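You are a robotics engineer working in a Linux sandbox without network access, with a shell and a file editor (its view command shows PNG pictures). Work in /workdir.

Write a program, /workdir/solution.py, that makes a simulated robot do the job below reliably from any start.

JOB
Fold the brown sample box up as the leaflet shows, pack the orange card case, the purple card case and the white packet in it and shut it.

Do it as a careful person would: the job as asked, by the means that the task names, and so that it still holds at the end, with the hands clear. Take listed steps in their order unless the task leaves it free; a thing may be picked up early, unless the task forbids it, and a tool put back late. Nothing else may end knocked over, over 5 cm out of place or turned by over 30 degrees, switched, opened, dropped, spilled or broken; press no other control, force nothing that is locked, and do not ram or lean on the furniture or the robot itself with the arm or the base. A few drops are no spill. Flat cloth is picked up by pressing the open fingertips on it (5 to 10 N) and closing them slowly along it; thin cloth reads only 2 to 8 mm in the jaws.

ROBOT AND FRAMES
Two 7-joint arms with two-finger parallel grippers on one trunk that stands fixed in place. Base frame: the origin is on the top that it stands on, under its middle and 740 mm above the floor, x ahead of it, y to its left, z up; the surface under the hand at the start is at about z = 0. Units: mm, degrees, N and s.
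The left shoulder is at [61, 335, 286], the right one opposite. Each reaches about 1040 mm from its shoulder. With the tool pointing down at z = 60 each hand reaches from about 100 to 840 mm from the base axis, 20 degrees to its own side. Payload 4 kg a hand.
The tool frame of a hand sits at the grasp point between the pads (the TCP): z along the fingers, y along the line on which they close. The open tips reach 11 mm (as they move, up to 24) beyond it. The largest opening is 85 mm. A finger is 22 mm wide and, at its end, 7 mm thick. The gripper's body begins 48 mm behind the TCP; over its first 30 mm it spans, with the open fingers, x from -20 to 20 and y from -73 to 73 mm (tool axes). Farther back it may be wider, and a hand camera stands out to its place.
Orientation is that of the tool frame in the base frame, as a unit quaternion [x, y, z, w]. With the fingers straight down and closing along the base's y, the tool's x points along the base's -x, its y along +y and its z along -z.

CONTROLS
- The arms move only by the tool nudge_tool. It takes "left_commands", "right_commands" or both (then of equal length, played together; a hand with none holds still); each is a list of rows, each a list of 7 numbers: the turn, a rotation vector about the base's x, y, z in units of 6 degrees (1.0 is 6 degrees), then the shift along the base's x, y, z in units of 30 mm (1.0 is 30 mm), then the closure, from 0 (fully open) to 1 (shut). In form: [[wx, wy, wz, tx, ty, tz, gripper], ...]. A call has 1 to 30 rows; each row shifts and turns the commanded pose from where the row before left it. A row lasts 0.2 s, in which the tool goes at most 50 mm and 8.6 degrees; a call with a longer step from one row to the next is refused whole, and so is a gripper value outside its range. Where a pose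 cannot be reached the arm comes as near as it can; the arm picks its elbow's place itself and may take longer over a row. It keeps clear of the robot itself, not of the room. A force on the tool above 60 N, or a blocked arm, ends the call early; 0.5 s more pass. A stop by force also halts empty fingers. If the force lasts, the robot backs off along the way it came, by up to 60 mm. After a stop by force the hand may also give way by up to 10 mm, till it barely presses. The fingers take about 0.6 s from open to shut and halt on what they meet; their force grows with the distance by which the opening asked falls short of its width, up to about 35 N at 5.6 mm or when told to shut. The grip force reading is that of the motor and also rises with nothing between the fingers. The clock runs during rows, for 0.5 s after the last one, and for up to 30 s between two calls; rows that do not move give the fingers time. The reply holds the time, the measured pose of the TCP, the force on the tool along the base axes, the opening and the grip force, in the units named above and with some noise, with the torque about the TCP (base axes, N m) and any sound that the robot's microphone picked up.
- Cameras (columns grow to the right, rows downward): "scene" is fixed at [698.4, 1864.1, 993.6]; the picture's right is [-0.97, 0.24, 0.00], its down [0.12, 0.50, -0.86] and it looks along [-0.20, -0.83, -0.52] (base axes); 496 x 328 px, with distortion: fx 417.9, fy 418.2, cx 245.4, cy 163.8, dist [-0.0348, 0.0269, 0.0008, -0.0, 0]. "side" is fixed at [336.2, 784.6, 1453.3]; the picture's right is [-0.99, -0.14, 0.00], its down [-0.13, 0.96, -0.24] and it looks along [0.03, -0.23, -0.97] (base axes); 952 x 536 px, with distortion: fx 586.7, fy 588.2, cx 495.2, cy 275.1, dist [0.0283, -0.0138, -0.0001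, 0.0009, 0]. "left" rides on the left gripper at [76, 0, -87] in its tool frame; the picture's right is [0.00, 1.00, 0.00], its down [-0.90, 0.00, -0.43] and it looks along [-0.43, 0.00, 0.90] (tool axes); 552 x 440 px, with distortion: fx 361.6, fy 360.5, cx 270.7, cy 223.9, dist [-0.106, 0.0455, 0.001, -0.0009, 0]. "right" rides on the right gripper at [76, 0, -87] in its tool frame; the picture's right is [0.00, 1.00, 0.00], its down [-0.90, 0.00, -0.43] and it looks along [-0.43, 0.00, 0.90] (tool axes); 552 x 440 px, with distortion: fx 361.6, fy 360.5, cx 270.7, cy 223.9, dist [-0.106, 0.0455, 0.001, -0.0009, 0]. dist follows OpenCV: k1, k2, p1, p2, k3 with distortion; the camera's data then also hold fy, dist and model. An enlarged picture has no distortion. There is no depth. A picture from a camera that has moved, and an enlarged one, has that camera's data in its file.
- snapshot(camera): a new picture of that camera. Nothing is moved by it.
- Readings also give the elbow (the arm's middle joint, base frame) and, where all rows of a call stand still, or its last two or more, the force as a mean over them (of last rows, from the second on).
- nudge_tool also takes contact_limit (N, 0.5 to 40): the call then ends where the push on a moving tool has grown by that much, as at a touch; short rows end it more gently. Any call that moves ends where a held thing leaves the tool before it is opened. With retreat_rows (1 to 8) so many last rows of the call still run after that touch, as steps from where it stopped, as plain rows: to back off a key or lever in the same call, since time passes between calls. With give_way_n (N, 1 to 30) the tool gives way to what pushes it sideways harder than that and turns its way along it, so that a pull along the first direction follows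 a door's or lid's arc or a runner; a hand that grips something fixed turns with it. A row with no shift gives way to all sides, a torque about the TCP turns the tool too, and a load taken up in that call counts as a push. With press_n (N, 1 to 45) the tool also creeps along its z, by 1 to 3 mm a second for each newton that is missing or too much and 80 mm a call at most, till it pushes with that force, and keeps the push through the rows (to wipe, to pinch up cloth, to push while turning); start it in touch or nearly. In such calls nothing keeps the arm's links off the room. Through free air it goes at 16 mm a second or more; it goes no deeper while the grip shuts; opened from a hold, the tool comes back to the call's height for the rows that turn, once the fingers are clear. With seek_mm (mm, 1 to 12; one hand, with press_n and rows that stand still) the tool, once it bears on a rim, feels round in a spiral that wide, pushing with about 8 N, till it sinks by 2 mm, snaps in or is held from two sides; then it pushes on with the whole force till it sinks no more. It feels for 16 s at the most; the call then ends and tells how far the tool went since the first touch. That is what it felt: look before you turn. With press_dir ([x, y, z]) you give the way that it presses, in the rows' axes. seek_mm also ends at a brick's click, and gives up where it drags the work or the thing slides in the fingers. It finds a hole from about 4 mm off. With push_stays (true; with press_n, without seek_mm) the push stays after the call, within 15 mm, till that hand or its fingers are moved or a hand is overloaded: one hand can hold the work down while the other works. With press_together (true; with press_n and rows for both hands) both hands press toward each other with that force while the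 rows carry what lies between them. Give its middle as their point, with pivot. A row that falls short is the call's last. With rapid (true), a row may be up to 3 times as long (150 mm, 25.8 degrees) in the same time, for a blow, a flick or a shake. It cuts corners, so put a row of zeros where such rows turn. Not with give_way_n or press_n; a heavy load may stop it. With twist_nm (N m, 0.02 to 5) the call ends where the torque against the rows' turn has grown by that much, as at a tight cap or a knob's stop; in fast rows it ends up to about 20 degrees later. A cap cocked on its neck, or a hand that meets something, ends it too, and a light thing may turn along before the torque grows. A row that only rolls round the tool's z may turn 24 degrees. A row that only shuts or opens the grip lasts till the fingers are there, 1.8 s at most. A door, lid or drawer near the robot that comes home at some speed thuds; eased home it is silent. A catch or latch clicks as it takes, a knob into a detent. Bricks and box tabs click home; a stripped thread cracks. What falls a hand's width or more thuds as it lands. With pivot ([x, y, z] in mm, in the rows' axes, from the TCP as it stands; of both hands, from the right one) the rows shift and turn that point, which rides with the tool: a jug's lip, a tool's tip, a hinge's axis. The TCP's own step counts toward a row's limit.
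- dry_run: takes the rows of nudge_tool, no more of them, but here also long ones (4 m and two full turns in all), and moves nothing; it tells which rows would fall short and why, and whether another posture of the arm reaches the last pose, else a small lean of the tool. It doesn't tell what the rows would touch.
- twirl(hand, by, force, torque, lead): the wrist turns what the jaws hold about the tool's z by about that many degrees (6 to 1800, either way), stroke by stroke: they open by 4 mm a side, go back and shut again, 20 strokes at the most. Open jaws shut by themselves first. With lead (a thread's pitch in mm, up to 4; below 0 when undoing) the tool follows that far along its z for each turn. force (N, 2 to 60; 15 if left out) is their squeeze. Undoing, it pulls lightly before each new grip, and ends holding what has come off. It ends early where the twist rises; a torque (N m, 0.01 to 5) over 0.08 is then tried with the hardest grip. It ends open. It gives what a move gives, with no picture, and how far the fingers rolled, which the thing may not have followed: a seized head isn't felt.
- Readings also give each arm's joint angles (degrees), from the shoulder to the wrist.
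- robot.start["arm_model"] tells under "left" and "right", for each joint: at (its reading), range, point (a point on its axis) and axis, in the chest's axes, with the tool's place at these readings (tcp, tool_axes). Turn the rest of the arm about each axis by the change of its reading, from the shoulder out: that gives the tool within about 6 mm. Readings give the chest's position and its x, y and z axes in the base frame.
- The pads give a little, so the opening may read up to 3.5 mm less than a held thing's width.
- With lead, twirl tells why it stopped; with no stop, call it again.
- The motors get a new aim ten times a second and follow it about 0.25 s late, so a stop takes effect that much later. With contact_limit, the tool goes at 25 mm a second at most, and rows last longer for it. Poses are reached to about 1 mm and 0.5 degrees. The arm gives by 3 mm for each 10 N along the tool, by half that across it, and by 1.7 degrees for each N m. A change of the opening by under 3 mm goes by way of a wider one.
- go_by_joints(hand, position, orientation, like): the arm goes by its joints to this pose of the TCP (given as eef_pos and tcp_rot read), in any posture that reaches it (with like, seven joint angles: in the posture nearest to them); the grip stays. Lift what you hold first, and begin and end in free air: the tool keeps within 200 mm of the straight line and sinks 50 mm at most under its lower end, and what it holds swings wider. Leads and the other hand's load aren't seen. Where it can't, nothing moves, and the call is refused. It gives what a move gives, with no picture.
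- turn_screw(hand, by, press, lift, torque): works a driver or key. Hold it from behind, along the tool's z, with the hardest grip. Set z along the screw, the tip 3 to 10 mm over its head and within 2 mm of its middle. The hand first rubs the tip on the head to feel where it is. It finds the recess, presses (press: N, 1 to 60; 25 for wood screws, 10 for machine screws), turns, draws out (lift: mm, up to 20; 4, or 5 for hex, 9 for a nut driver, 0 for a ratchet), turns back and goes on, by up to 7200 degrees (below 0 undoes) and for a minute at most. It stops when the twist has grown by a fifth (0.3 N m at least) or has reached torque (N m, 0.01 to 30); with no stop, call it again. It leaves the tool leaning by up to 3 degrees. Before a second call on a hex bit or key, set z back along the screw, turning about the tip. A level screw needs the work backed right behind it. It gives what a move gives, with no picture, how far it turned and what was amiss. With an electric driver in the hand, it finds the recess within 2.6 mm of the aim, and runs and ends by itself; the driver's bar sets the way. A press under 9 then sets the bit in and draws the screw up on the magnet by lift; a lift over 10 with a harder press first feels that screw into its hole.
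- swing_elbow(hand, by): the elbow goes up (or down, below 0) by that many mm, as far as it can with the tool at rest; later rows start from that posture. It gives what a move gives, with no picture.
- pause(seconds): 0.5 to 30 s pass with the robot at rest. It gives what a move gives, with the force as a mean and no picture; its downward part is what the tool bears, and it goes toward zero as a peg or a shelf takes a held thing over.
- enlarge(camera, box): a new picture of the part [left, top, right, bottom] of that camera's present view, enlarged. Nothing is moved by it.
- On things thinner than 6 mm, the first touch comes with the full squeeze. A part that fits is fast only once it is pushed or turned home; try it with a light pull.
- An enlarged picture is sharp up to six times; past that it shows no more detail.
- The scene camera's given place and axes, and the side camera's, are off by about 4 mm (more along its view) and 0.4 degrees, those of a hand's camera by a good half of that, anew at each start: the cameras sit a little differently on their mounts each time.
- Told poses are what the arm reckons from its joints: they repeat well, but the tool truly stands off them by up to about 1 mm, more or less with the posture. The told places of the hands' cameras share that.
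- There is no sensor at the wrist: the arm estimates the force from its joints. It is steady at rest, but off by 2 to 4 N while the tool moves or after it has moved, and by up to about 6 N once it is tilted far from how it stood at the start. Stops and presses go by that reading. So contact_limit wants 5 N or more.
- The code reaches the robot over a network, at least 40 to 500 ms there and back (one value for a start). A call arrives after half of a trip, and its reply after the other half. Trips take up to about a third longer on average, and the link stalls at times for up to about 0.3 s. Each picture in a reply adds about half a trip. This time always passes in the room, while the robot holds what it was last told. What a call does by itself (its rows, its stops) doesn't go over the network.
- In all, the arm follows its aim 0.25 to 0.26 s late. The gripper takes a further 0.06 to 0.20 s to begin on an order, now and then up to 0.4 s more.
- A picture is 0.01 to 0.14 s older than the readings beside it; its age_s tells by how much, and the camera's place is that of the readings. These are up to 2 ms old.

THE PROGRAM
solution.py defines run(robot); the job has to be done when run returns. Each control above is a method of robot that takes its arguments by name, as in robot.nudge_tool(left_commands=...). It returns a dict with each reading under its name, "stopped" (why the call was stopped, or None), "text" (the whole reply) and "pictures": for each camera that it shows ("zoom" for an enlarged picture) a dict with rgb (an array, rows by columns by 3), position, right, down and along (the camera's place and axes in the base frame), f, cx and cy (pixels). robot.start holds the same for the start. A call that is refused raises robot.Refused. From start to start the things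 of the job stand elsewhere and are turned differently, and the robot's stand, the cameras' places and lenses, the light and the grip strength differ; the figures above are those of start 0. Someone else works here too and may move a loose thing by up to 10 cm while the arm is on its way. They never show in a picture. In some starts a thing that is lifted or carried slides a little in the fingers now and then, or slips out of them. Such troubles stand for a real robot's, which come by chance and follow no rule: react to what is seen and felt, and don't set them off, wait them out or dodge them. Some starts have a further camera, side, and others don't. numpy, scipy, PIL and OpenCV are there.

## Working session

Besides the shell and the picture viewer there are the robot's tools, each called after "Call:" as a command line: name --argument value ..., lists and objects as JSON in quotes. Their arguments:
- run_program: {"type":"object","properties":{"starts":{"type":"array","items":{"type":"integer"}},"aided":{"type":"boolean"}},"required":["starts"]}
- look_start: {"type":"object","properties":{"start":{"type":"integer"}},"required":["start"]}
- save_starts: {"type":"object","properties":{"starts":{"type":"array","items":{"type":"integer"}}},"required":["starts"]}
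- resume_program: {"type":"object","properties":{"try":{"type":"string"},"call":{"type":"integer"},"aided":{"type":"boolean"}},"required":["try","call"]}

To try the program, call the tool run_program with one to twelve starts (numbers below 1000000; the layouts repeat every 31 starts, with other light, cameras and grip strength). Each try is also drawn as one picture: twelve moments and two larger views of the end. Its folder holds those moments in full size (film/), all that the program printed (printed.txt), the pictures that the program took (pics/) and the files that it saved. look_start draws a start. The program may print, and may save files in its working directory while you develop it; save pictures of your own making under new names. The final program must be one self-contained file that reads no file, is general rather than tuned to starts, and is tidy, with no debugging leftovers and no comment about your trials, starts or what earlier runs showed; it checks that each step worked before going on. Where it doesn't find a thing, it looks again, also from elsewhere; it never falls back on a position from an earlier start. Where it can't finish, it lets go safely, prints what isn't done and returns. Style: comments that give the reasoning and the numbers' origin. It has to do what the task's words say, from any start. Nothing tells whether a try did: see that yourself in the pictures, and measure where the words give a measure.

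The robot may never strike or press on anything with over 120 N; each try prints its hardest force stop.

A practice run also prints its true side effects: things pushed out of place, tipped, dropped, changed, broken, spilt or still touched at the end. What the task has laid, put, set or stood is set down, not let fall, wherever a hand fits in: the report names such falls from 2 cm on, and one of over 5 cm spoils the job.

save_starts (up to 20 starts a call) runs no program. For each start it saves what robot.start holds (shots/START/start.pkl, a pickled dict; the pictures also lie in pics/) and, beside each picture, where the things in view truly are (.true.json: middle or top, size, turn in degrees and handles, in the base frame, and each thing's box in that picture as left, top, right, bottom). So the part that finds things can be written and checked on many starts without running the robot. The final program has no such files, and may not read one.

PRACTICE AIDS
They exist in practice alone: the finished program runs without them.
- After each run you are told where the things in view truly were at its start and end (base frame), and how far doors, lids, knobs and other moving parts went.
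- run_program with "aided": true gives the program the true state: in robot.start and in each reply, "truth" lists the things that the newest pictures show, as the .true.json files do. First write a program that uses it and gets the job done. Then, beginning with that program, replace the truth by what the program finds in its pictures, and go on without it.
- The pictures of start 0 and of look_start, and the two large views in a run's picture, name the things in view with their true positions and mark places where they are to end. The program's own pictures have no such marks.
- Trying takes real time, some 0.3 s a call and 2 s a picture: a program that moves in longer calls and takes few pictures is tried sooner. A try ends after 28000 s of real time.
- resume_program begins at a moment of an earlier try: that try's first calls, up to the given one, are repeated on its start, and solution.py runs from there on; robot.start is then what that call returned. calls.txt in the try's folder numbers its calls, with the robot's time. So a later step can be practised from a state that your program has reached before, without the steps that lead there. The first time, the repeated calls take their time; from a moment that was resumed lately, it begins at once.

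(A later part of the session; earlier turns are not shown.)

```bash
cd /workdir && cat src/d_hands.py src/e_plan.py
```

```text
# ---------------------------------------------------------------- moving the hands

# How far the tip yields (mm per N), measured by pressing it on the table and against an edge.
GIVE_ALONG, GIVE_ACROSS = 0.36, 0.74
LEAST_APART = 0.0                # between the two arms' balls, which are a little oversize


def yielding(axes, force):
    """How far beyond a contact the tool has to be sent to push on it with this force."""
    along = axes[:, 2]
    return GIVE_ACROSS * force + (GIVE_ALONG - GIVE_ACROSS) * along * (along @ force)


class Pose:
    """A place of the TCP, the tool's axes and the opening of the jaws."""

    def __init__(self, tcp, axes, gap=0.0):
        self.tcp, self.axes, self.gap = np.array(tcp, float), np.array(axes, float), float(gap)

    @classmethod
    def of_tip(cls, tip, axes, gap=0.0):
        return cls(tip - tip_reach(gap) * axes[:, 2], axes, gap)

    @property
    def tip(self):
        return self.tcp + tip_reach(self.gap) * self.axes[:, 2]

    def shifted(self, shift):
        return Pose(self.tcp + shift, self.axes, self.gap)

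    def lifted_to(self, height):
        return self.shifted(max(0.0, height - self.tip[2]) * Z)

    def opened(self, gap):
        return Pose(self.tcp, self.axes, gap)

    def placed(self, box):
        """This pose of the box's frame in the base frame."""
        return Pose(box.point(self.tcp), box.axes @ self.axes, self.gap)


def between(a, b, step=45.0, turning=8.0):
    """Poses that lead straight from a to b (b included), one for each row of 0.2 s."""
    spin = turn_vector(b.axes @ a.axes.T)
    count = max(1, math.ceil(max(np.linalg.norm(b.tcp - a.tcp) / step, np.linalg.norm(spin) / turning) - 1e-6))
    return [Pose(a.tcp + (b.tcp - a.tcp) * t, turn(spin * t) @ a.axes, a.gap + (b.gap - a.gap) * t)
            for t in np.arange(1, count + 1) / count]


def shape_of(hand, poses):
    return arm_shape(hand, [p.tcp for p in poses], [p.axes for p in poses], max(p.gap for p in poses))


def to_polar(hand, pose):
    """Distance and bearing from the shoulder, height, camera's side and lean. Straight lines
    in these terms go round the arm's base and never roll the wrist through its limit."""
    up = -pose.axes[:, 2]
    lean = unit(up * (1, 1, 0)) * np.degrees(np.arccos(min(1.0, up[2])))
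    out = pose.tcp - SHOULDER[hand]
    camera = bearing((turn(np.cross(lean, Z)) @ pose.axes)[:, 0])
    return np.array([math.hypot(*out[:2]), bearing(out), pose.tcp[2], wrap(camera - bearing(out)), *lean[:2]])


def from_polar(hand, polar):
    polar = np.atleast_2d(polar)
    tcp = SHOULDER[hand] * (1, 1, 0) + polar[:, :1] * level(polar[:, 1]) + polar[:, 2:3] * Z
    return tcp, downward(polar[:, 1] + polar[:, 3], np.column_stack([polar[:, 4:], np.zeros(len(polar))]))


def polar_rows(a, b):
    """How many rows a straight line in polar terms takes."""
    d = b - a
    shift = math.hypot(d[0], math.radians(d[1]) * max(a[0], b[0]), d[2])
    return max(shift / 44, math.hypot(d[1] + d[3], d[4], d[5]) / 8.0, 1e-3)


class Hands:
    """Sends rows to the robot and keeps track of the commanded poses."""

    def __init__(self, robot):
        self.robot = robot
        self.reply = robot.start
        self.aim = {hand: self.measured(hand) for hand in HANDS}

    def measured(self, hand):
        return Pose(self.reply[hand + "_eef_pos"], Rotation.from_quat(self.reply[hand + "_tcp_rot"]).as_matrix(),
                    np.clip(self.reply[hand + "_finger_gap"], 0, FULL_GAP))

    def force(self, hand):
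        return np.array(self.reply[hand + "_wrist_force"], float)

    def shape(self, hand):
        """The arm's balls as it stands."""
        pose = self.measured(hand)
        return arm_shape(hand, pose.tcp, pose.axes, pose.gap, np.array(self.reply[hand + "_elbow"], float))[0][0]

    def call(self, name, **arguments):
        reply = getattr(self.robot, name)(**arguments)
        if "left_eef_pos" in reply:
            self.reply = reply
        return reply

    def follow(self, hand, poses, **options):
        """Goes through the poses, a row for each, more where they lie far apart.
        Returns None, or the reason why the hand stopped or fell short."""
        path = [self.aim[hand]]
        for pose in poses:
            path += between(path[-1], pose, 49.0, 8.5)
        for first in range(0, len(path) - 1, 30):
            part = path[first:first + 31]
            rows = [[*map(float, turn_vector(b.axes @ a.axes.T) / 6), *map(float, (b.tcp - a.tcp) / 30),
                     float(np.clip(1 - b.gap / FULL_GAP, 0, 1))] for a, b in zip(part, part[1:])]
            reply = self.call("nudge_tool", **{hand + "_commands": rows}, **options)
            self.aim[hand] = part[-1]
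            if reply["stopped"] or "out of reach" in reply["text"]:
                # The robot then takes the measured pose as the commanded one.
                self.aim[hand] = self.measured(hand).opened(part[-1].gap)
                return reply["stopped"] or "out of reach"
        return None

    def go(self, hand, pose, step=45.0, **options):
        return self.follow(hand, between(self.aim[hand], pose, step), **options)

    def route(self, hand, goal, room, cloud, then=(), other=None, load=None):
        """Poses that lead to the goal clear of the room, of the other arm and of the balls in
        `cloud`, or None. The other arm must also be clear of the poses that follow `then`.
        `load` are the balls of a held thing in the tool's frame.
        Tried are the direct way, ways over the top, and random detours."""
        other = self.shape(OTHER[hand]) if other is None else other
        if gaps(shape_of(hand, [goal, *then])[0][:, :-4], other).min() < LEAST_APART:
            return None
        start = self.aim[hand]
        gap = max(start.gap, goal.gap)
        a, b = to_polar(hand, start), to_polar(hand, goal)

        def freedom(polar):
            tcp, axes = from_polar(hand, polar)
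            balls, slack = arm_shape(hand, tcp, axes, gap)
            if load is not None:
                held = np.concatenate([tcp[:, None] + load[:, :3] @ axes.transpose(0, 2, 1), np.tile(load[:, 3:], (len(tcp), 1, 1))], axis=2)
                slack = np.min([slack, gaps(held, cloud), room.floor_gaps(held).min(axis=1) + np.maximum(tcp[:, 2] - 300, 0) - 20], axis=0)
            return np.min([slack + 10, room.gaps(balls), gaps(balls[:, :-4], other),
                           gaps(balls[:, :FINGER_BALLS + 7], cloud)], axis=0)

        def raised(polar, height):
            return np.array([*polar[:2], max(polar[2], height), *polar[3:]])

        ways = [[a, b]] + [[a, raised(a, height), raised(b, height), b] for height in (60, 95, 130, 190, 260, 340, 420)]
        chance = np.random.default_rng(0)
        for _ in range(250):
            height = chance.uniform(110, 450)
            via = raised(a + (b - a) * chance.uniform(-0.1, 1.1, 6), height) + chance.normal(0, (90, 10, 0, 25, 5, 5))
            ways.append([a, raised(a, height * chance.uniform(0.3, 1)), via, raised(b, height * chance.uniform(0.3, 1)), b])
        # A hand that stands close to something must be able to leave, and to arrive.
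        leaving, arriving = np.minimum(freedom([a, b]) - 3, 15.0)
        for way in sorted(ways, key=lambda way: sum(map(polar_rows, way, way[1:]))):
            polar = np.vstack([np.linspace(p, q, math.ceil(polar_rows(p, q)) + 1)[1:]
                               for p, q in zip(way, way[1:]) if np.any(p != q)] or [b])
            rows = np.arange(len(polar))
            needed = np.minimum(15.0, np.minimum(leaving + 2 * rows, arriving + 2 * rows[::-1]))
            if np.all(freedom(polar) >= needed):
                return [Pose(tcp, axes, goal.gap) for tcp, axes in zip(*from_polar(hand, polar))]
        return None


# ---------------------------------------------------------------- sharing a fold between the hands

HOVER = 75.0                     # height of the fingertips before and after a stroke
AMPLE = 35.0                     # more clearance than this counts for nothing


class Stroke:
    """One fold, in the box's frame: `ways` are the paths that the working hand may take,
    `holds` the points where the other one may pin the box, `stages` the folds on the way."""

    def __init__(self, name, ways, holds, stages, press=36.0):
        self.name, self.ways, self.stages, self.press = name, ways, stages, press
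        self.holds = np.array(holds, float)
        self.keys = [key_poses(way) for way in ways]


def key_poses(way):
    """A few poses that stand for a path when its clearance is reckoned."""
    keys = [way[0]]
    for pose in way:
        if min(np.linalg.norm(pose.tcp - key.tcp) + 150 * np.abs(pose.axes - key.axes).max() for key in keys) > 28:
            keys.append(pose)
    return keys


def pressing_pose(point, axes):
    """The shut fingers touching a level face at this point."""
    return Pose.of_tip(point + tip_extent(axes, Z) * Z, axes)


LEANS = [np.zeros(3)] + [size * level(side) for size in (14, 28, 40) for side in range(0, 360, 45)]


def holding_choices(hand, stroke, box, room):
    """Every way for this hand to pin the box: poses, balls, freedom and awkwardness."""
    points = box.point(stroke.holds)
    facing = bearing(points.mean(0) - SHOULDER[hand])
    rolls, leans = (np.array(v) for v in zip(*[(roll, lean) for roll in range(-120, 121, 30) for lean in LEANS]))
    axes = np.tile(downward(facing + rolls, leans @ turn(facing * Z).T), (len(points), 1, 1))
    tips = np.repeat(points, len(rolls), axis=0)
    awkward = np.tile(0.2 * np.linalg.norm(leans, axis=1) + 0.02 * np.abs(rolls), len(points))
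    balls, freedom = arm_shape(hand, tips + 4 * Z - tip_reach(0) * axes[:, :, 2], axes)
    keep = freedom > 0
    tips, axes, balls, freedom, awkward = (v[keep] for v in (tips, axes, balls, freedom, awkward))
    if len(tips):
        freedom = np.minimum(freedom, room.gaps(balls))
        card = np.vstack([box.folded(stage).cloud() for stage in stroke.stages])
        card = card[card[:, 2] > points[0, 2] + 6]
        if len(card):
            freedom = np.minimum(freedom, gaps(balls[:, :FINGER_BALLS + 7], as_balls(card)) + 15)
    return tips, axes, balls, freedom, awkward


class Share:
    """Which hand works along which path, and where the other one presses."""

    def __init__(self, score, worker=None, way=None, hold=None):
        self.score, self.worker, self.way, self.hold = score, worker, way, hold


def share(stroke, box, room, held=None, enough=math.inf):
    """The roomiest way to do a stroke, or the first one that scores `enough`.
    `held` is (hand, pose) of a hold that may be kept."""
    best = Share(0.0)
    for worker in HANDS:
        holder = OTHER[worker]
        paths = []
        for way, keys in zip(stroke.ways, stroke.keys):
            balls, slack = shape_of(worker, [key.placed(box) for key in keys])
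            if slack.min() > 0:
                camera = wrap(bearing(box.axes @ keys[0].axes[:, 0]) - bearing(box.point(keys[0].tcp) - SHOULDER[worker]))
                paths.append((min(AMPLE, slack.min(), room.gaps(balls).min()), 0.02 * abs(camera), way, balls))
        paths = [path for path in paths if path[0] - path[1] > best.score]
        if not paths:
            continue
        tips, axes, holding, freedom, awkward = holding_choices(holder, stroke, box, room)
        if held and held[0] == holder and len(tips):
            # A hold that stays keeps the box where it was measured.
            apart = np.linalg.norm(tips - held[1].tip, axis=1) + 100 * np.abs(axes - held[1].axes).max(axis=(1, 2))
            awkward = np.where(apart == apart.min(), awkward - 8 * (apart < 25), awkward)
        for free, cost, way, balls in sorted(paths, key=lambda path: path[1] - path[0]):
            hope = np.minimum(freedom, free) - awkward - cost
            order = np.argsort(-hope)
            for first in range(0, len(order), 40):
                batch = order[first:first + 40]
                if hope[batch[0]] <= best.score:
                    break
                apart = gaps(holding[batch], balls[:, :-4]) + 10
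                scores = np.minimum(hope[batch], apart - awkward[batch] - cost)
                if scores.max() > best.score:
                    i = batch[scores.argmax()]
                    best = Share(scores.max(), worker, way, pressing_pose(tips[i], axes[i]))
                    if best.score >= enough:
                        return best
    return best
```

```bash
cd /workdir && cat src/f_strokes.py
```

```text
# ---------------------------------------------------------------- the folding strokes (box frame)

def facing_pose(point, facing, axes):
    """The upright shut fingers, touching this point with the rim that looks along `facing`."""
    return Pose.of_tip(point - tip_extent(axes, facing) * facing, axes)


def linked(corners):
    """A path through (pose, mm per row) pairs."""
    way = [corners[0][0]]
    for pose, step in corners[1:]:
        way += between(way[-1], pose, step)
    return way


def lifting_way(hinge, away, length, torque, push, rest, axes, handed):
    """Raises a panel that lies flat. No finger gets under it, so one corner of the fingertips
    pushes on the cut edge and lifts it a few mm by friction while the tool rolls. That leaves the
    other corner below the edge; a small twist hands the edge over to that corner's flank, from
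    which it cannot slip off. `torque` (N mm) is what the crease takes, `handed` is 1 or -1."""
    width = 2 * tip_extent(axes, np.cross(Z, away))
    overlap = 5.5
    roll, twist = np.degrees(np.arcsin(overlap / width)), np.degrees(np.arcsin(1.8 / width))
    handover = np.degrees(np.arcsin((overlap + 0.045 * length) / length))

    def at(angle, force, rolled, twisted, below):
        radial, square = cos(angle) * away + sin(angle) * Z, cos(angle) * Z - sin(angle) * away
        tool = turn(handed * rolled * roll * away) @ turn(handed * twisted * twist * Z) @ axes
        corner = hinge + length * radial + CARD / 2 * (Z - square) + (tip_extent(tool, Z) - below) * Z
        bending = torque / length * np.interp(angle, (0, 15, 22, 45), (0, 1, 1, 0.65))
        return facing_pose(corner + yielding(tool, bending * square - force * radial), -away, tool)

    if length * sin(rest) > 12:
        # The edge stands high enough for the flank to meet it at once.
        touch = at(min(rest, 90), 0, 0, 0, 9)
        beside = touch.shifted((12 + length / 15) * away)
        way = linked([(beside.lifted_to(max(HOVER, beside.tip[2] + 30)), 0), (beside, 25), (touch, 8)])
        return way + [at(angle, push * np.interp(angle, (18, 60), (1, 0)), 0, 0, 9) for angle in np.arange(90, rest, -6)[::-1]]

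    beside = at(0, 0, 0, 1, 0.6).shifted(7 * away)
    way = linked([(beside.lifted_to(HOVER), 0), (beside.lifted_to(12), 32), (beside, 5), (beside, 5), (at(0, push, 0, 1, 0.6), 4)])
    way += [way[-1]] + [at(handover * t, push, t, 1, overlap * t) for t in (0.25, 0.5, 0.75, 1)]
    way += [at(handover, push, 1, twisted, overlap) for twisted in (1, 0.3, -0.3, -1)]
    for angle in np.linspace(handover, 90, 13 + int(length / 20))[1:]:
        fading = np.interp(angle, (25, 65), (1, 0))
        way.append(at(angle, push * np.interp(angle, (18, 60), (1, 0)), fading, -fading, np.interp(angle, (42, 90), (overlap, overlap + 1.5))))
    return way


def overfolding_way(hinge, away, radius, end, force, axes):
    """Presses a standing panel on inward to `end` degrees, then lets it come back."""
    def at(angle, push):
        outward = sin(angle) * away - cos(angle) * Z
        face = hinge + CARD / 2 * (Z + outward) + radius * (cos(angle) * away + sin(angle) * Z)
        return facing_pose(face + yielding(axes, -push * outward), -away, axes)

    way = [at(angle, force) for angle in np.linspace(98, end, round((end - 90) / 8))]
    way += [way[-1]] * 2 + [at(angle, 0) for angle in np.arange(end - 20, 60, -20)]
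    return way + between(way[-1], way[-1].shifted(6 * away).lifted_to(HOVER), 30)


def square_tools(away):
    """Upright tools that meet an edge with a flat face of the fingers, for either way of rolling."""
    return [(downward(bearing(away) + quarter), handed) for quarter in (0, 90, 180, 270) for handed in (1, -1)]


def flap_ways(hinge, away, length, torque, push, rest, end):
    return [lifting_way(hinge, away, length, torque, push, rest, axes, handed)
            + overfolding_way(hinge, away, length - 7, end, 0.75 * torque / (length - 7), axes)
            for axes, handed in square_tools(away)]


def side_stroke(side, folds):
    """A crease springs back to 0.63 * (furthest angle - 15 degrees), so the side goes to 142
    and rests at 77. Further in, its ears would be bent outward on the flat walls."""
    s = SIDES[side]
    ways = flap_ways(np.array([s * HALF_X, 0, 0]), s * X, WALL, 220, 12, folds[side + " side"], 165)
    holds = [(s * x, y, CARD) for x in (-55, -20, 15) for y in (-25, 0, 25)]
    return Stroke(side + " side", ways, holds, [{side + " side": angle} for angle in (90, 137)])


def ear_stroke(side, end, folds):
    """The fingers sweep round the ear's crease, which leans with the side, to 160 degrees."""
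    s, e = SIDES[side], {"front": -1, "back": 1}[end]
    name = f"{side} {end} ear"
    lean = folds[side + " side"]
    height = 16.0

    def way(axes):
        def at(angle):
            box = Box(0, 0, 0, {side + " side": lean, name: angle})
            low, top = box.on_panel(name, [(s * 125, e * (EAR_Y + 34)), (s * 164.7, e * (EAR_Y + 34))], 0)
            low = low + (top - low) * np.clip((height - low[2]) / (top[2] - low[2]), 0, 1)
            outward = unit(-box.placing(name)[0][:, 2] * (1, 1, 0))
            touched = max(low, top, key=lambda point: point @ outward)
            return facing_pose(touched * (1, 1, 0) + height * Z, -outward, axes)

        first = min(folds[name], 30)
        beside = at(first).shifted(s * 14 * X)
        path = linked([(beside.lifted_to(HOVER), 0), (beside, 25), (beside, 8), (at(first), 8)])
        path += [at(angle) for angle in np.arange(160, first, -10)[::-1]] + [at(160)] * 2 + [at(angle) for angle in (135, 110, 85, 65)]
        return path + between(path[-1], path[-1].lifted_to(HOVER), 30)

    holds = [(s * x, -e * y, CARD) for x in (-70, -35, 0) for y in (-25, 0, 25)]
    holds += [(x, y, CARD) for x in (-60, 0, 60) for y in (95, 160)]
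    return Stroke(name, [way(downward(camera)) for camera in range(0, 360, 45)], holds, [{name: 90}], press=18)


def on_inner_wall(x, wall, roll, radius):
    """A point of the inner wall's outer face, `radius` from its crease, and the outward normal
    there, when the front wall stands at `wall` and the two upper creases share `roll` degrees."""
    box = Box(0, 0, 0, {"front wall": wall, "wall top": roll / 2, "inner wall": roll / 2})
    return box.on_panel("inner wall", (x, FRONT_CREASE - TOP - radius), 0), -box.placing("inner wall")[0][:, 2]


def curling_way(x, axes):
    """Pushes the upright panel on. The sides stop the front wall, so the upper creases fold.
    Past the level the push opens the front wall again, and the path follows it."""
    way = []
    for wall, roll, radius in np.vstack([np.linspace((83, 28, 35), (98, 34, 34), 3),
                                         np.linspace((98, 42, 34), (96, 84, 33), 6),
                                         np.linspace((95, 94, 23), (80, 160, 29), 9)]):
        face, outward = on_inner_wall(x, wall, roll, radius)
        way.append(facing_pose(face + yielding(axes, -9 * outward), Y if wall + roll <= 180 else -Y, axes))
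    back = [way[-1]] * 2 + way[-3:-11:-2]
    return way + back + between(back[-1], back[-1].shifted(-30 * Y).lifted_to(HOVER + 25), 20)


def front_wall_stroke(folds):
    """Front wall, wall top and inner wall go up as one panel, by the edge between the tabs."""
    ways = [lifting_way(np.array([x, -HALF_Y, 0]), -Y, WALL + TOP + INNER, 400, 13, folds["front wall"], axes, handed) + curling_way(x, axes)
            for x in (-25, 0, 25) for axes, handed in square_tools(-Y) if abs(axes[1, 1]) > 0.5]
    holds = [(x, y, CARD) for x in (-70, -35, 0, 35, 70) for y in (15, 35)]
    return Stroke("front wall", ways, holds, [{"front wall": 90}])


def pinching_way(x, rest, roll, camera):
    """Open jaws roll the inner wall down: the outer pad backs the front wall, the inner one
    presses the inner wall round. Open fingers fold when pushed on their tips or backs, so the
    tool leans out at first. Shutting the jaws takes the tabs into their slots."""
    def at(wall, roll, lean, slack):
        axes = downward(camera, -lean * Y)
        across = turn(lean * X) @ Y
        inner, outward = on_inner_wall(x, wall, roll, 30)
        inner = inner + slack * outward
        # The outer pad's rim meets the front wall where the line of the jaws does.
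        normal = np.array([0, sin(wall), cos(wall)])
        gap = (inner - (x, -HALF_Y, CARD / 2)) @ normal + CARD / 2
        gap = np.clip(gap / (across @ normal) + slack / 2, 0, FULL_GAP)
        return Pose.of_tip(inner - gap / 2 * across, axes, gap)

    first = at(88, roll, 28, 12)
    start = first.shifted(-WALL * cos(rest) * Y + 8 * Z)
    way = linked([(start.lifted_to(HOVER + 20), 0), (start, 20), (first, 7)])
    way += [at(88, angle, np.interp(angle, (110, 170), (28, 0)), np.interp(angle, (roll, roll + 25), (6, -2))) for angle in np.arange(roll, 176, 7)]
    shut = at(90, 180, 0, 0).opened(0)
    return way + [shut] * 4 + [shut.opened(30)] * 2 + between(shut.opened(30), shut.opened(30).lifted_to(HOVER), 30)


def roll_stroke(folds):
    roll = folds["wall top"] + folds["inner wall"]
    ways = [pinching_way(x, folds["front wall"], roll, camera) for x in (-25, 0, 25) for camera in (0, 180)]
    holds = [(x, y, CARD) for x in (-70, -35, 0, 35, 70) for y in (15, 35)]
    return Stroke("inner wall", ways, holds, [{"front wall": 90}])


def back_wall_stroke(folds):
    length = WALL + LID + FLAP
    ways = []
    for x in (-40, 0, 40):
        for axes, handed in square_tools(Y):
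            way = lifting_way(np.array([x, HALF_Y, 0]), Y, length, 400, 9, folds["back wall"], axes, handed)
            back = [way[-1].shifted(-k * Y) for k in (8, 16, 22, 22)]
            way += back + way[-1:-13:-2]
            over = Pose.of_tip(np.array([x, 150, 215.0]), axes)
            flat = Pose.of_tip(np.array([x, 150, 0.0]), axes)
            way += linked([(way[-1], 0), (way[-1].shifted(15 * Y).lifted_to(215), 30), (over, 40), (flat.shifted(130 * Z), 35),
                           (flat.shifted(10 * Z), 18), (flat, 5), (flat, 5), (flat.shifted(HOVER * Z), 15)])[1:]
            ways.append(way)
    holds = [(x, y, CARD) for x in (-70, -35, 0, 35, 70) for y in (-25, 0)]
    return Stroke("back wall", ways, holds, [{"back wall": 90}], press=28)


def wing_stroke(side, folds):
    s = SIDES[side]
    ways = flap_ways(np.array([s * LID_X, 197, 0]), s * X, FLAP, 200, 13, folds[side + " lid wing"], 170)
    holds = [(s * x, y, CARD) for x in (-55, -20, 15) for y in (170, 195, 220)]
    return Stroke(side + " lid wing", ways, holds, [{side + " lid wing": 90}])


def flap_stroke(folds):
    ways = [way for x in (-30, 0, 30) for way in flap_ways(np.array([x, FLAP_CREASE, 0]), Y, FLAP, 380, 20, folds["lid flap"], 176)]
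    holds = [(x, y, CARD) for x in (-50, -25, 0, 25, 50) for y in (135, 160)]
    return Stroke("lid flap", ways, holds, [{"lid flap": 90}])


def closing_stroke(folds):
    ways = []
    for axes, handed in square_tools(Y)[::2]:
        way = lifting_way(np.array([0, HALF_Y, 0]), Y, WALL + LID, 300, 5, 15, axes, handed)
        way += [facing_pose(np.array([0, HALF_Y - 115 * cos(a), WALL + 115 * sin(a) + 3]), -Y, axes) for a in range(90, -1, -8)]
        ways.append(way)
    holds = [(x, -68, WALL + CARD) for x in (-100, -60, 60, 100)]
    return Stroke("lid", ways, holds, [{"back wall": 90}], press=10)


# The leaflet's steps: the stroke, and the folds that it is expected to leave.
STEPS = (
    [(functools.partial(side_stroke, side), {side + " side": 88}) for side in SIDES]
    + [(functools.partial(ear_stroke, side, "front"), {side + " front ear": 85}) for side in SIDES]
    + [(front_wall_stroke, {"front wall": 55, "wall top": 35, "inner wall": 35}),
       (roll_stroke, dict.fromkeys(("front wall", "wall top", "inner wall", "left side", "right side", "left front ear", "right front ear"), 90))]
    + [(functools.partial(ear_stroke, side, "back"), {side + " back ear": 85}) for side in SIDES]
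    + [(back_wall_stroke, {"back wall": 0})]
    + [(functools.partial(wing_stroke, side), {side + " lid wing": 95}) for side in SIDES]
    + [(flap_stroke, {"lid flap": 100}), (closing_stroke, {"back wall": 90, "lid": 90})])
```

```bash
cd /workdir && cat src/f_tmove.py src/g_work.py
```

```text
# ---------------------------------------------------------------- where to put things

ROOMY = 12.0                     # a stroke with this score leaves enough margin for the arms' sway
BLANK = Box(0, 0, 0).cloud()     # the flat blank: the fingers work all round it
BLANK_MIDDLE = np.array([0.0, 60.0, 0.0])


def tipped_tools(leans):
    """Tools that close along a frame's x and lean in the plane of their pads."""
    return [(downward(camera, lean * Y), 0.3 * abs(lean)) for camera in (90, -90) for lean in leans]


def best_grip(hand, grips, frames, room, gap):
    """Of grips (pose in a thing's frame, awkwardness), the roomiest for a thing that takes all
    these frames in turn. Returns its score and the grip."""
    tcp = np.array([[frame.point(grip.tcp) for frame in frames] for grip, _ in grips])
    axes = np.array([[frame.axes @ grip.axes for frame in frames] for grip, _ in grips])
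    balls, slack = arm_shape(hand, tcp, axes, gap)
    slack = slack.reshape(len(grips), -1).min(axis=1)
    if slack.max() < 0:
        return slack.max(), None
    free = np.minimum(np.minimum(slack, AMPLE), room.gaps(balls).reshape(len(grips), -1).min(axis=1))
    scores = np.where(free > 0, free - np.array([awkward for _, awkward in grips]) * np.minimum(free / AMPLE + 0.1, 1), free)
    return scores.max(), grips[scores.argmax()][0]


def wall_grips(box):
    """The pads on a standing side, low enough to hold it and with the knuckles above it."""
    return [(Pose.of_tip(np.array([s * HALF_X, y, 16.0]), axes), awkward + 0.03 * abs(y))
            for side, s in SIDES.items() if box.folds[side + " side"] > 40
            for y in (-30, 0, 30) for axes, awkward in tipped_tools((0, -18, 18, -32, 32))]


def item_grips(item):
    return [(Pose.of_tip((5 + tip_extent(axes, Z)) * Z, axes, item.size[0]), awkward)
            for axes, awkward in tipped_tools((0, -15, 15, -30, 30))]


def sliding(box, target, bow, count):
    """The box's places on its way to the target; its middle swings aside by the vector `bow`."""
    start, end = box.point(BLANK_MIDDLE), target.point(BLANK_MIDDLE)
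    places = []
    for t in np.linspace(0, 1, count + 1):
        yaw = box.yaw + wrap(target.yaw - box.yaw) * t
        middle = start + (end - start) * t + bow * sin(180 * t)
        places.append(box.at(*(middle - turn(yaw * Z) @ BLANK_MIDDLE)[:2], yaw))
    return places


def slide_plan(box, target, room):
    """How to slide the box there by a side: (hand, grip, bow), or None."""
    grips = wall_grips(box)
    for bow in [0 * X] + [size * level(side) for size in (40, 90) for side in range(0, 360, 45)] if grips else []:
        places = sliding(box, target, bow, 8)
        clear = np.array([room.floor_gaps(place.cloud()).min() for place in places])
        inside = -outside(np.array([place.point(BLANK_MIDDLE) for place in places]), room.table)
        if np.all(clear >= np.minimum(clear[0] - 3, 20) + (clear[0] < 0) * np.linspace(0, -clear[0], 9)) and inside.min() > min(inside[0] - 1, 100):
            score, grip, hand = max(((*best_grip(hand, grips, places, room, 40), hand) for hand in HANDS), key=lambda plan: plan[0])
            return (hand, grip, bow) if score > 3 else None
    return None


def distance_to(points, frames):
    """How far points are from the flat blank in any of these frames."""
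    return gaps(as_balls(points * (1, 1, 0))[:, None], as_balls(np.vstack([frame.point(BLANK) for frame in frames])))


def in_the_way(item, frames, margin):
    return distance_to(item.balls()[:, :3], frames).min() < margin + 10


def work_place(box, upcoming, room, items):
    """Where the most of the upcoming (stroke, folds) can be done one after the other.
    Returns the box there and the plan to slide it, or None."""
    chance = np.random.default_rng(1)
    floor = np.vstack([Box(0, 0, 0).outline(name) for name in ("floor", "lid")])
    places = []
    for x, y, yaw in chance.uniform((120, -480, -125), (700, 480, 125), (25000, 3)):
        place = box.at(x, y, wrap(box.yaw + yaw))
        if outside(place.point(floor), room.table).max() < -12 and outside(place.point(BLANK), room.table).max() < 12:
            if room.floor_gaps(place.point(BLANK)).min() > 25:
                cost = np.linalg.norm(place.origin - box.origin) / 60 + abs(yaw) / 20 + 2 * sum(in_the_way(item, [place], 45) for item in items)
                places.append((cost, place))
        if len(places) == 500:
            break
    best, found = 0.0, None
    for cost, place in sorted(places, key=lambda entry: entry[0]):
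        def worth(count, least):
            return 100 * count + min(least, 2 * ROOMY) - cost if least >= ROOMY else min(count, 1) * least

        count, least, plan = 0, AMPLE, None
        for stroke, folds in upcoming:
            if worth(len(upcoming), least) <= best:
                break
            score = share(stroke, place.folded(folds), room, enough=2 * ROOMY).score
            if score < ROOMY and (count or score <= best):
                break
            plan = plan or slide_plan(box, place, room)
            if plan is None:
                break
            count, least = count + 1, min(least, score)
            if worth(count, least) > best:
                best, found = worth(count, least), (place, plan)
    return found


def parking_place(item, hand, room, frames, others):
    """A free spot to which this hand can take an item, clear of the blank in all the frames.
    Returns a score, the item there and the grip."""
    spots = grid(np.arange(-100, 900, 35), np.arange(-900, 901, 35)).reshape(-1, 3)
    reach = np.linalg.norm((spots - SHOULDER[hand])[:, :2], axis=1)
    spots = spots[(outside(spots, room.table) < -75) & (room.floor_gaps(spots) > 100) & (reach > 300) & (reach < 690)]
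    if not len(spots):
        return -1, None, None
    free = distance_to(spots, frames) - 105
    for other in others:
        free = np.minimum(free, np.linalg.norm(spots - other.origin, axis=1) - 125)
    spots = spots[free > 0]
    for spot in spots[np.argsort(np.linalg.norm(spots - item.origin, axis=1))][:60]:
        swing = bearing(spot - SHOULDER[hand]) - bearing(item.origin - SHOULDER[hand])
        for twist in (0, -45, 45):
            parked = Item(item.name, *spot[:2], item.yaw + swing + twist)
            score, grip = best_grip(hand, item_grips(item), [item, parked], room, FULL_GAP)
            if score > ROOMY / 2:
                return score - np.linalg.norm(spot - item.origin) / 30 + 100, parked, grip
    return -1, None, None

# ---------------------------------------------------------------- doing the folds

class Job:
    def __init__(self, robot):
        self.hands = Hands(robot)
        self.room = Room()
        self.box = None
        self.items = {}
        self.held = None         # (hand, pose of touch) while a hand pins the box

    def cloud(self):
        return np.vstack([as_balls(self.box.cloud())] + [item.balls() for item in self.items.values()])

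    def travel(self, hand, goal, then=(), load=None):
        way = self.hands.route(hand, goal, self.room, self.cloud(), then, load=load)
        if way is None:
            self.make_way(OTHER[hand], hand, goal, then)
            way = self.hands.route(hand, goal, self.room, self.cloud(), then, load=load)
        if way is None:
            raise Trouble(f"no clear way for the {hand} hand")
        stop = self.hands.follow(hand, way)
        if stop:
            raise Trouble(f"the {hand} hand was stopped on its way: {stop}")

    def make_way(self, hand, mover, goal, then):
        """Takes this hand to the nearest place from which the other one can get to its goal."""
        if self.held and self.held[0] == hand:
            self.let_go()
        now = to_polar(hand, self.hands.aim[hand])
        places = np.array([(radius, side, height, roll, 0, 0) for radius in (330, 430, 530) for side in range(-120, 121, 15)
                           for height in (150, 280) for roll in (-60, 0, 60)], float)
        tcp, axes = from_polar(hand, places)
        balls, slack = arm_shape(hand, tcp, axes)
        wanted = np.vstack([self.hands.shape(mover), *shape_of(mover, [goal, *then])[0]])
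        apart = gaps(balls[:, :-4], wanted)
        free = np.min([slack, self.room.gaps(balls), apart - 40, gaps(balls[:, :FINGER_BALLS + 7], self.cloud())], axis=0) > 25
        cost = np.array([polar_rows(now, place) for place in places]) - np.minimum(apart, 200) / 30
        for i in sorted(np.flatnonzero(free), key=lambda i: cost[i])[:12]:
            if self.hands.route(mover, goal, self.room, self.cloud(), then, balls[i]):
                way = self.hands.route(hand, Pose(tcp[i], axes[i], self.hands.aim[hand].gap), self.room, self.cloud())
                if way and not self.hands.follow(hand, way):
                    return
        raise Trouble(f"no place to take the {hand} hand out of the way")

    def hold(self, hand, touch, force):
        """Pins the box to the table with the shut fingers. The arm's sag pushes sideways as well,
        which would use up the table's friction, so the force is read and set right."""
        hands = self.hands
        kept = (self.held and self.held[0] == hand and np.linalg.norm(self.held[1].tcp - touch.tcp) < 8
                and np.linalg.norm(turn_vector(self.held[1].axes @ touch.axes.T)) < 12)
        stop = None
        if not kept:
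            self.let_go()
            self.travel(hand, touch.lifted_to(HOVER), [touch])
            self.held = hand, touch
            pressed = touch.shifted(yielding(touch.axes, -0.8 * force * Z))
            stop = hands.follow(hand, linked([(hands.aim[hand], 0), (touch.shifted(6 * Z), 30), (pressed, 4)])[1:])
        for _ in range(2):
            excess = hands.force(hand) - force * Z
            if not stop and np.linalg.norm(excess) > 4:
                stop = hands.go(hand, hands.aim[hand].shifted(yielding(touch.axes, 0.9 * np.clip(excess, -18, 18))), 4)
        if stop:
            raise Trouble(f"the {hand} hand could not pin the box: {stop}")

    def let_go(self):
        if self.held:
            hand, touch = self.held
            self.held = None
            self.hands.follow(hand, linked([(self.hands.aim[hand], 0), (touch.shifted(4 * Z), 6), (touch.lifted_to(HOVER), 35)])[1:])

    def perform(self, stroke):
        plan = share(stroke, self.box, self.room, self.held)
        if plan.worker is None:
            raise Trouble(f"no room to fold the {stroke.name}")
        self.plan = plan
        way = [pose.placed(self.box) for pose in plan.way]
        self.hold(OTHER[plan.worker], plan.hold, stroke.press)
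        self.travel(plan.worker, way[0])
        if not self.held:
            self.hold(OTHER[plan.worker], plan.hold, stroke.press)
        return self.hands.follow(plan.worker, way[1:])


    def carry(self, item, hand, grip, target, opening):
        """Picks an item up and sets it down as `target`; the jaws open by `opening` there."""
        self.let_go()
        hands = self.hands
        take, give = grip.placed(item), grip.placed(target)
        wide = take.opened(min(FULL_GAP, item.size[0] + 24))
        self.travel(hand, wide.lifted_to(45), [wide, give])
        hands.follow(hand, linked([(hands.aim[hand], 0), (wide.lifted_to(20), 25), (wide, 10), (wide, 10)])[1:] + [take.opened(0)] * 4)
        del self.items[item.name]
        load = as_balls((item.balls()[:, :3] - take.tcp) @ take.axes, 10)
        hands.go(hand, take.opened(0).shifted(22 * Z), 10)
        self.travel(hand, give.opened(0).shifted((22 if target.origin[2] == 0 else 60) * Z), [give], load)
        hands.follow(hand, linked([(hands.aim[hand], 0), (give.opened(0).shifted(6 * Z), 20), (give.opened(0), 3)])[1:])
        free = give.opened(item.size[0] + opening)
        hands.follow(hand, [free] * 3 + between(free, free.lifted_to(HOVER), 20))
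        self.items[item.name] = target

    def clear_away(self, item, frames):
        others = [other for other in self.items.values() if other is not item]
        (score, parked, grip), hand = max(((parking_place(item, hand, self.room, frames, others), hand) for hand in HANDS), key=lambda plan: plan[0][0])
        if parked is None:
            raise Trouble(f"no free spot for the {item.name}")
        self.carry(item, hand, grip, parked, 16)

    def move_box(self, upcoming):
        """Slides the box by a side to where the hands have room for the upcoming strokes."""
        found = work_place(self.box, upcoming, self.room, list(self.items.values()))
        if found is None:
            raise Trouble(f"no place on the table has room to fold the {upcoming[0][0].name}")
        self.slide(found[0], *found[1])

    def slide(self, target, hand, grip, bow):
        count = math.ceil(max(np.linalg.norm(target.origin - self.box.origin) / 14, abs(wrap(target.yaw - self.box.yaw)) / 3))
        places = sliding(self.box, target, bow, count)
        for item in list(self.items.values()):
            if in_the_way(item, places[::3], 10) or in_the_way(item, [target], 45):
                self.clear_away(item, places[::3] + [target])
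        self.let_go()
        way = [grip.placed(place) for place in places]
        wide = way[0].opened(56).shifted(8 * np.sign(grip.tcp[0]) * self.box.axes[:, 0])
        self.travel(hand, wide.lifted_to(HOVER), way)
        self.hands.follow(hand, between(wide.lifted_to(HOVER), wide, 20) + between(wide, way[0].opened(0), 1.5) + [way[0]] * 2)
        self.hands.follow(hand, way + [way[-1]])
        wide = way[-1].opened(56).shifted(8 * np.sign(grip.tcp[0]) * target.axes[:, 0])
        self.hands.follow(hand, between(way[-1], wide, 2) + between(wide, wide.lifted_to(HOVER), 20))
        self.box = target
```

```bash
cd /workdir && cat src/h_view.py src/i_room.py dev/dev.py
```

```text
# ---------------------------------------------------------------- pictures

class View:
    """A picture with its camera, the colours in it, and the part that the robot hides."""

    def __init__(self, picture, robot_balls):
        self.rgb = np.asarray(picture["rgb"])[..., :3]
        self.position = np.array(picture["position"], float)
        self.axes = np.array([picture["right"], picture["down"], picture["along"]], float)
        self.focus = np.array([picture["f"], picture.get("fy") or picture["f"]], float)
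        self.centre = np.array([picture["cx"], picture["cy"]], float)
        self.lens = np.array(picture.get("dist") if picture.get("dist") is not None else np.zeros(5), float)
        self.size = np.array(self.rgb.shape[1::-1])

        # Logarithms turn light and colour cast into offsets, and the blue table gives those.
        # Relative to it, warmth is 0.45 on white, 1.0 on the card and above 1.2 on orange;
        # green is below -0.3 on purple and near 0 on everything else but orange.
        self.smooth = cv2.GaussianBlur(self.rgb.astype(np.float32), (0, 0), 0.7)
        red, green, blue = np.moveaxis(np.log(self.smooth + 3), -1, 0)
        colours = np.stack([red - blue, green - (red + blue) / 2, (red + green + blue) / 3])
        table = (colours[0] < -0.2) & (np.abs(colours[1] - 0.02) < 0.08) & (colours[2] > 3.4)
        reference = np.median(colours[:, table], axis=1) if table.mean() > 0.01 else np.array([-0.4, 0.02, 4.4])
        self.warmth, self.green, self.light = colours - reference[:, None, None]

        self.hidden = np.zeros(self.warmth.shape, np.uint8)
        for ball in robot_balls:
            self.hide(ball)
        self.hidden = self.hidden > 0
        self.blue = (np.abs(self.warmth) < 0.2) & (np.abs(self.green) < 0.09) & (self.light > -1.0)
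        self.brown = (self.warmth > 0.8) & (self.warmth < 1.55) & (np.abs(self.green - 0.06) < 0.09) & (self.light > -1.3)
        self.white = (np.abs(self.warmth - 0.47) < 0.17) & (np.abs(self.green) < 0.08) & (self.light > 0.35)

    def hide(self, ball):
        toward = ball[:3] - self.position
        distance = np.linalg.norm(toward)
        if distance > ball[3] + 15 and toward @ self.axes[2] > 0:
            side = unit(np.cross(toward, self.axes[1]))
            ring = np.outer(cos(np.arange(0, 360, 20)), side) + np.outer(sin(np.arange(0, 360, 20)), np.cross(unit(toward), side))
            self.paint(self.hidden, ball[:3] + ring * ball[3] * distance / math.sqrt(distance ** 2 - ball[3] ** 2))

    def paint(self, canvas, outline, value=1):
        cv2.fillPoly(canvas, [np.round(self.pixels(outline) * 8).astype(np.int32)], value, shift=3)

    def pixels(self, points):
        seen = (np.asarray(points, float) - self.position) @ self.axes.T
        x, y = np.moveaxis(np.clip(seen[..., :2] / np.maximum(seen[..., 2:], 1.0), -20, 20), -1, 0)
        k1, k2, p1, p2, k3 = self.lens
        square = np.minimum(x * x + y * y, 1.5)     # the lens model holds inside the picture only
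        scale = 1 + square * (k1 + square * (k2 + square * k3))
        bent = np.stack([x * scale + 2 * p1 * x * y + p2 * (square + 2 * x * x),
                         y * scale + 2 * p2 * x * y + p1 * (square + 2 * y * y)], axis=-1)
        return bent * self.focus + self.centre

    def on_level(self, pixels, height):
        """Where the rays through these pixels meet a level plane."""
        matrix = np.array([[self.focus[0], 0, self.centre[0]], [0, self.focus[1], self.centre[1]], [0, 0, 1]])
        flat = cv2.undistortPoints(np.asarray(pixels, float).reshape(-1, 1, 2), matrix, self.lens).reshape(-1, 2)
        rays = np.column_stack([flat, np.ones(len(flat))]) @ self.axes
        return self.position + rays * ((height - self.position[2]) / np.minimum(rays[:, 2:], -1e-3))

    def sample(self, image, pixels, outside=0.0):
        """An image's values at these pixels."""
        flat = np.asarray(pixels, np.float32).reshape(-1, 2)
        padded = np.resize(flat, (len(flat) // 1000 + 1, 1000, 2))      # remap wants a modest 2-d array
        values = cv2.remap(np.asarray(image, np.float32), padded, None, cv2.INTER_LINEAR,
                           borderMode=cv2.BORDER_CONSTANT, borderValue=outside)
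        return values.ravel()[:len(flat)].reshape(np.shape(pixels)[:-1])

    def evidence(self, mask, points):
        """1 where the mask covers a point's picture, -1 where not, 0 where it is not seen."""
        return self.sample((2.0 * mask - 1) * ~self.hidden, self.pixels(points))


# ---------------------------------------------------------------- finding the room

LEAFLET_HALF_WIDTH, LEAFLET_DEPTH, LEAFLET_RUN, LEAFLET_HEIGHT = 210.0, 193.0, 135.0, 265.0


def best_run(values):
    """The stretch of a sequence with the largest sum."""
    sums = np.concatenate([[0], np.cumsum(values)])
    end = np.argmax(sums - np.minimum.accumulate(sums))
    return np.argmin(sums[:end + 1]), end


def find_table(views):
    """The rectangle that holds the most blue and the least floor and wall. Returns its edges as
    rows of outward normal and offset, the two long ones first, or None."""
    cell = 8.0
    ticks = np.arange(-1500, 1500, cell)
    blue, beyond = 0, 0
    for view in views:
        # Card, paper and the robot may hide the table; they speak neither for nor against it.
        things = cv2.dilate((view.brown | view.white | view.hidden).astype(np.uint8), np.ones((5, 5), np.uint8)) > 0
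        pixels = view.pixels(grid(ticks, ticks))
        blue = np.maximum(blue, view.sample(view.blue & ~view.hidden, pixels))
        beyond = np.maximum(beyond, view.sample(~view.blue & ~things, pixels))
    if blue.sum() * cell ** 2 < 1e5:
        return None
    evidence = np.where(blue > 0.5, 1.0, -0.02 - beyond).astype(np.float32)

    def fit(yaw):
        middle = -ticks[0] / cell
        turned = cv2.warpAffine(evidence, cv2.getRotationMatrix2D((middle, middle), yaw, 1), evidence.shape, borderValue=-0.02)
        rows = best_run(np.maximum(turned, 0).sum(1) - 10)
        for _ in range(3):
            columns = best_run(turned[slice(*rows)].sum(0))
            rows = best_run(turned[:, slice(*columns)].sum(1))
        (left, right), (low, high) = (ticks[0] + (np.array(run) - 0.5) * cell for run in (columns, rows))
        edges = np.column_stack([level(yaw + np.array([0, 180, 90, 270])), [right, -left, high, -low]])
        return turned[slice(*rows), slice(*columns)].sum(), edges if right - left < high - low else edges[[2, 3, 0, 1]]

    return max(map(fit, np.arange(0, 90, 0.75)), key=lambda result: result[0])[1]


def find_leaflet(views, table):
    """The leaflet is a white, printed board that leans back. Its frame: origin at the middle of
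    its lower edge, y to the back. Returns the frame and how well it fits (0 to 1)."""
    def board(xs, ups):
        return np.array([(x * LEAFLET_HALF_WIDTH, up * LEAFLET_RUN, up * LEAFLET_HEIGHT) for x in xs for up in ups])

    inside = board(np.linspace(-0.94, 0.94, 9), np.linspace(0.04, 0.96, 6))
    around = np.vstack([board((-1.08, 1.08), np.linspace(0.1, 0.9, 6)), board(np.linspace(-0.9, 0.9, 9), (1.08,)),
                        [(x, -15, 0) for x in np.linspace(-190, 190, 9)]])
    papers = []
    for view in views:
        reach = max(3, round(75 * view.focus[0] / np.linalg.norm(view.position)))
        closed = cv2.morphologyEx(view.white.astype(np.uint8), cv2.MORPH_CLOSE, cv2.getStructuringElement(cv2.MORPH_ELLIPSE, (reach, reach)))
        printed = cv2.dilate((view.brown & (closed > 0)).astype(np.uint8), np.ones((2 * reach, 2 * reach), np.uint8))
        papers.append((2.0 * (closed & printed) - 1) * ~view.hidden)

    def fit(places):
        frames = turn(np.outer(places[:, 2], Z))
        points = (places * (1, 1, 0))[:, None] + np.vstack([inside, around]) @ frames.transpose(0, 2, 1)
        total = 0
        for view, paper in zip(views, papers):
            values = view.sample(paper, view.pixels(points))
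            squarely = dot(unit(view.position - points[:, 0]), frames @ unit((0, -LEAFLET_HEIGHT, LEAFLET_RUN)))
            in_front = np.clip(squarely / 0.4, 0, 1)
            total = total + in_front * (2 * values[:, :len(inside)].mean(1) - values[:, len(inside):].mean(1)) / 3
        return total / len(views)

    # It stands toward the back of the table and is read from the front, whichever edge that is.
    spots = grid(*[np.arange(-1300, 1300, 20)] * 2).reshape(-1, 3)
    depths = table[:, 3] - spots @ table[:, :3].T
    places = np.vstack([spots[(depths.min(1) > 0) & (depths[:, edge] < 400)] + (0, 0, bearing(table[edge]) - 90 + askew)
                        for edge in (0, 1) for askew in range(-48, 49, 8)])
    best = places[fit(places).argmax()]
    for step in (12, 6, 3):
        places = best + np.stack(np.meshgrid(*[np.arange(-2, 3)] * 3), axis=-1).reshape(-1, 3) * (step, step, step / 4)
        best = places[fit(places).argmax()]
    return Frame(*best), fit(best[None])[0]


def leaflet_solid(frame):
    slope = unit((0, -LEAFLET_HEIGHT, LEAFLET_RUN))
    faces = [(X, LEAFLET_HALF_WIDTH), (-X, LEAFLET_HALF_WIDTH), (Y, LEAFLET_DEPTH), (Z, LEAFLET_HEIGHT), (slope, 0), (-Y, 0)]
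    return np.array([[*(frame.axes @ normal), offset + frame.axes @ normal @ frame.origin] for normal, offset in faces])


# ---- development only
import builtins, os, pickle, time
def print(*a):
    with open('log.txt','a') as f: builtins.print(*a,file=f)
SH={'left side':'LS','right side':'RS','left front ear':'LFE','right front ear':'RFE','left back ear':'LBE','right back ear':'RBE','front wall':'FW','wall top':'WT','inner wall':'IW','back wall':'BW','lid':'LID','left lid wing':'LW','right lid wing':'RW','lid flap':'FL'}
LAST={}; NCALL=[0]; JOB=[None]
_call=Hands.call
def call(self,name,**k):
    save_state(); NCALL[0]+=1
    before={h:(self.reply[h+'_joint angles'],self.aim[h].tcp,self.aim[h].axes) for h in HANDS}
    r=_call(self,name,**k)
    if name=='nudge_tool':
        with open('rows.pkl','ab') as f: pickle.dump((k,before,{h:r[h+'_joint angles'] for h in HANDS},r['stopped']),f)
    if 'left_elbow' in r:
        with open('elbows.txt','a') as f:
            for h in HANDS: builtins.print(h,*r[h+'_eef_pos'],*r[h+'_tcp_rot'],*r[h+'_elbow'],*r[h+'_joint angles'],file=f)
    for l in r['text'].splitlines():
        if any(w in l for w in('sound','heard','click','thud','short','stopped','leant','out of reach')): print('   TEXT',NCALL[0],l[:200])
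    return r
Hands.call=call
def save_state():
    j=JOB[0]
    if j is None: return
    os.makedirs('state',exist_ok=True)
    def plain(o):
        if isinstance(o,(Pose,Frame,Room)) or type(o).__name__ in('Item','Share'): return {'__c':type(o).__name__,**{k:plain(v) for k,v in o.__dict__.items()}}
        if isinstance(o,dict): return {k:plain(v) for k,v in o.items()}
        if isinstance(o,(list,tuple)): return type(o)(plain(v) for v in o)
        return o
    d={k:plain(v) for k,v in j.__dict__.items() if k not in('hands','eyes')}
    pickle.dump((NCALL[0],plain(j.hands.aim),d),open('state/%d.pkl'%NCALL[0],'wb'))
def begin(robot):
    j=Job(robot); JOB[0]=j
    if RESUME:
        def back(o):
            if isinstance(o,dict) and '__c' in o:
                x=object.__new__(globals()[o['__c']]); x.__dict__.update({k:back(v) for k,v in o.items() if k!='__c'}); return x
            if isinstance(o,dict): return {k:back(v) for k,v in o.items()}
            if isinstance(o,(list,tuple)): return type(o)(back(v) for v in o)
            return o
        NCALL[0],aim,d=pickle.loads(RESUME); j.hands.aim=back(aim); j.__dict__.update(back(d))
    return j
def truth(j,cam=None):
    r=j.hands.call('snapshot',camera=cam) if cam else j.hands.reply
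    return {t['name']:t for t in r.get('truth',[])}
def true_box(j,cam=None,old=None):
    T=truth(j,cam); b=T.get('brown sample box')
    if not b: return old
    folds=dict(old.folds) if old else {}
    folds.update({k:T['brown sample box '+k]['now'] for k in SH if 'brown sample box '+k in T})
    B=Box(*b['centre'][:2],b['yaw'],folds); A=[[0,0]];P=[b['centre'][:2]]
    PIV={'left side':(-121.5,0),'right side':(121.5,0),'front wall':(0,-71.5),'back wall':(0,71.5)}
    for k,q in PIV.items():
        if 'brown sample box '+k in T: A.append(q); P.append(T['brown sample box '+k]['pivot'][:2])
    if len(A)>2 and b['tilt']<3:
        A=np.array(A,float);P=np.array(P,float);a=A-A.mean(0);p=P-P.mean(0)
        yaw=math.degrees(math.atan2((a[:,0]*p[:,1]-a[:,1]*p[:,0]).sum(),(a*p).sum()))
        yaw=b['yaw']+np.clip(wrap(yaw-b['yaw']),-.5,.5)
        B=Box(*(P.mean(0)-turn(yaw*Z)[:2,:2]@A.mean(0)),yaw,folds)
    B.tilt=b['tilt']
    return B
def show(j,tag,cam=None,hands=HANDS):
    B=true_box(j,cam); H=j.hands
    o=f"[{NCALL[0]}] {tag}"+(f" t={H.reply['clock']:.0f}" if cam else '')
    if B:
        o+=(f" box {B.origin[:2].round(1).tolist()} y{B.yaw:.1f}" if cam else f" d{j.box.local(B.origin)[:2].round(1).tolist()} {wrap(B.yaw-j.box.yaw):.1f}")+(f" TILT{B.tilt}" if B.tilt else '')+' '+' '.join(f'{SH[k]}={v:.0f}' for k,v in B.folds.items() if (abs(v)>=1.5 if cam else abs(v-LAST.get(k,0))>=.7))
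        LAST.update(B.folds)
    F=j.box
    for h in hands:
        m=H.measured(h)
        o+=f" | {h[0]} {F.local(m.tip).round(1).tolist()} f{(H.force(h)@F.axes).round().astype(int).tolist()}"+(f" g{m.gap:.1f}" if m.gap>.5 else '')
    print(o); save_state()
def show_plan(j):
    p=j.plan; q=to_polar(OTHER[p.worker],p.hold)
    print(f"   plan {p.score:.0f} worker {p.worker} cam {bearing(p.way[0].axes[:,0]):.0f} hold {j.box.local(p.hold.tip).round().tolist()} roll {q[3]:.0f} lean {(np.array([*q[4:],0])@j.box.axes)[:2].round().tolist()}")
def raw_start(j):
    for h in HANDS:
        a=to_polar(h,j.hands.aim[h]); b=a.copy(); b[3]=np.clip(b[3],-60,60)
        j.hands.follow(h,[Pose(p,R,0) for p,R in zip(*from_polar(h,np.linspace(a,b,16)))])
def trace(j,k,n=3,start=0,cam='side'):
    plan=share(k,j.box,j.room,j.held); j.plan=plan; show_plan(j)
    way=[p.placed(j.box) for p in plan.way]
    j.hold(OTHER[plan.worker],plan.hold,k.press); j.travel(plan.worker,way[0])
    if not j.held: j.hold(OTHER[plan.worker],plan.hold,k.press)
    show(j,'ready',cam); way=way[1:]
    if start: j.hands.follow(plan.worker,way[:start]); show(j,str(start),hands=[plan.worker])
    for i in range(start,len(way),n):
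        r=j.hands.follow(plan.worker,way[i:i+n]); show(j,f"{i+n} aim {j.box.local(way[i:i+n][-1].tip).round(1).tolist()} {r or ''}",hands=[plan.worker])
def true_items(j):
    for k,t in truth(j).items():
        if k in SIZES: j.items[k]=Item(k,*t['centre'][:2],t['yaw'],3.*(t['foot_top_z'][0]>2))
def true_start(j):
    H=j.hands; balls=np.vstack([H.shape(h) for h in HANDS]+[MAST_BALLS])
    V=[View(H.robot.start['pictures'][c],balls) for c in('scene','side') if c in H.robot.start['pictures']]
    T=find_table(V); F,q=find_leaflet(V,T); wall=max(T[:2],key=lambda e:e[:3]@F.axes[:,1])
    j.room=Room(T,[-wall[None]+(0,0,0,10),leaflet_solid(F)])
    j.box=true_box(j); true_items(j); raw_start(j)
def upcoming(j,first):
    folds=dict(j.box.folds); L=[]
    for make,after in STEPS[first:]:
        L.append((make(folds),dict(folds))); folds.update(after)
    return L
def step(j,i,cam='side'):
    k=STEPS[i][0](j.box.folds)
    r=j.perform(k); show_plan(j); show(j,f'{k.name} {r}',cam); j.box=true_box(j,None,j.box.folded(STEPS[i][1]))
def run(robot):
    import traceback
    try: main(robot)
    except Exception: print(traceback.format_exc()[-900:])
```

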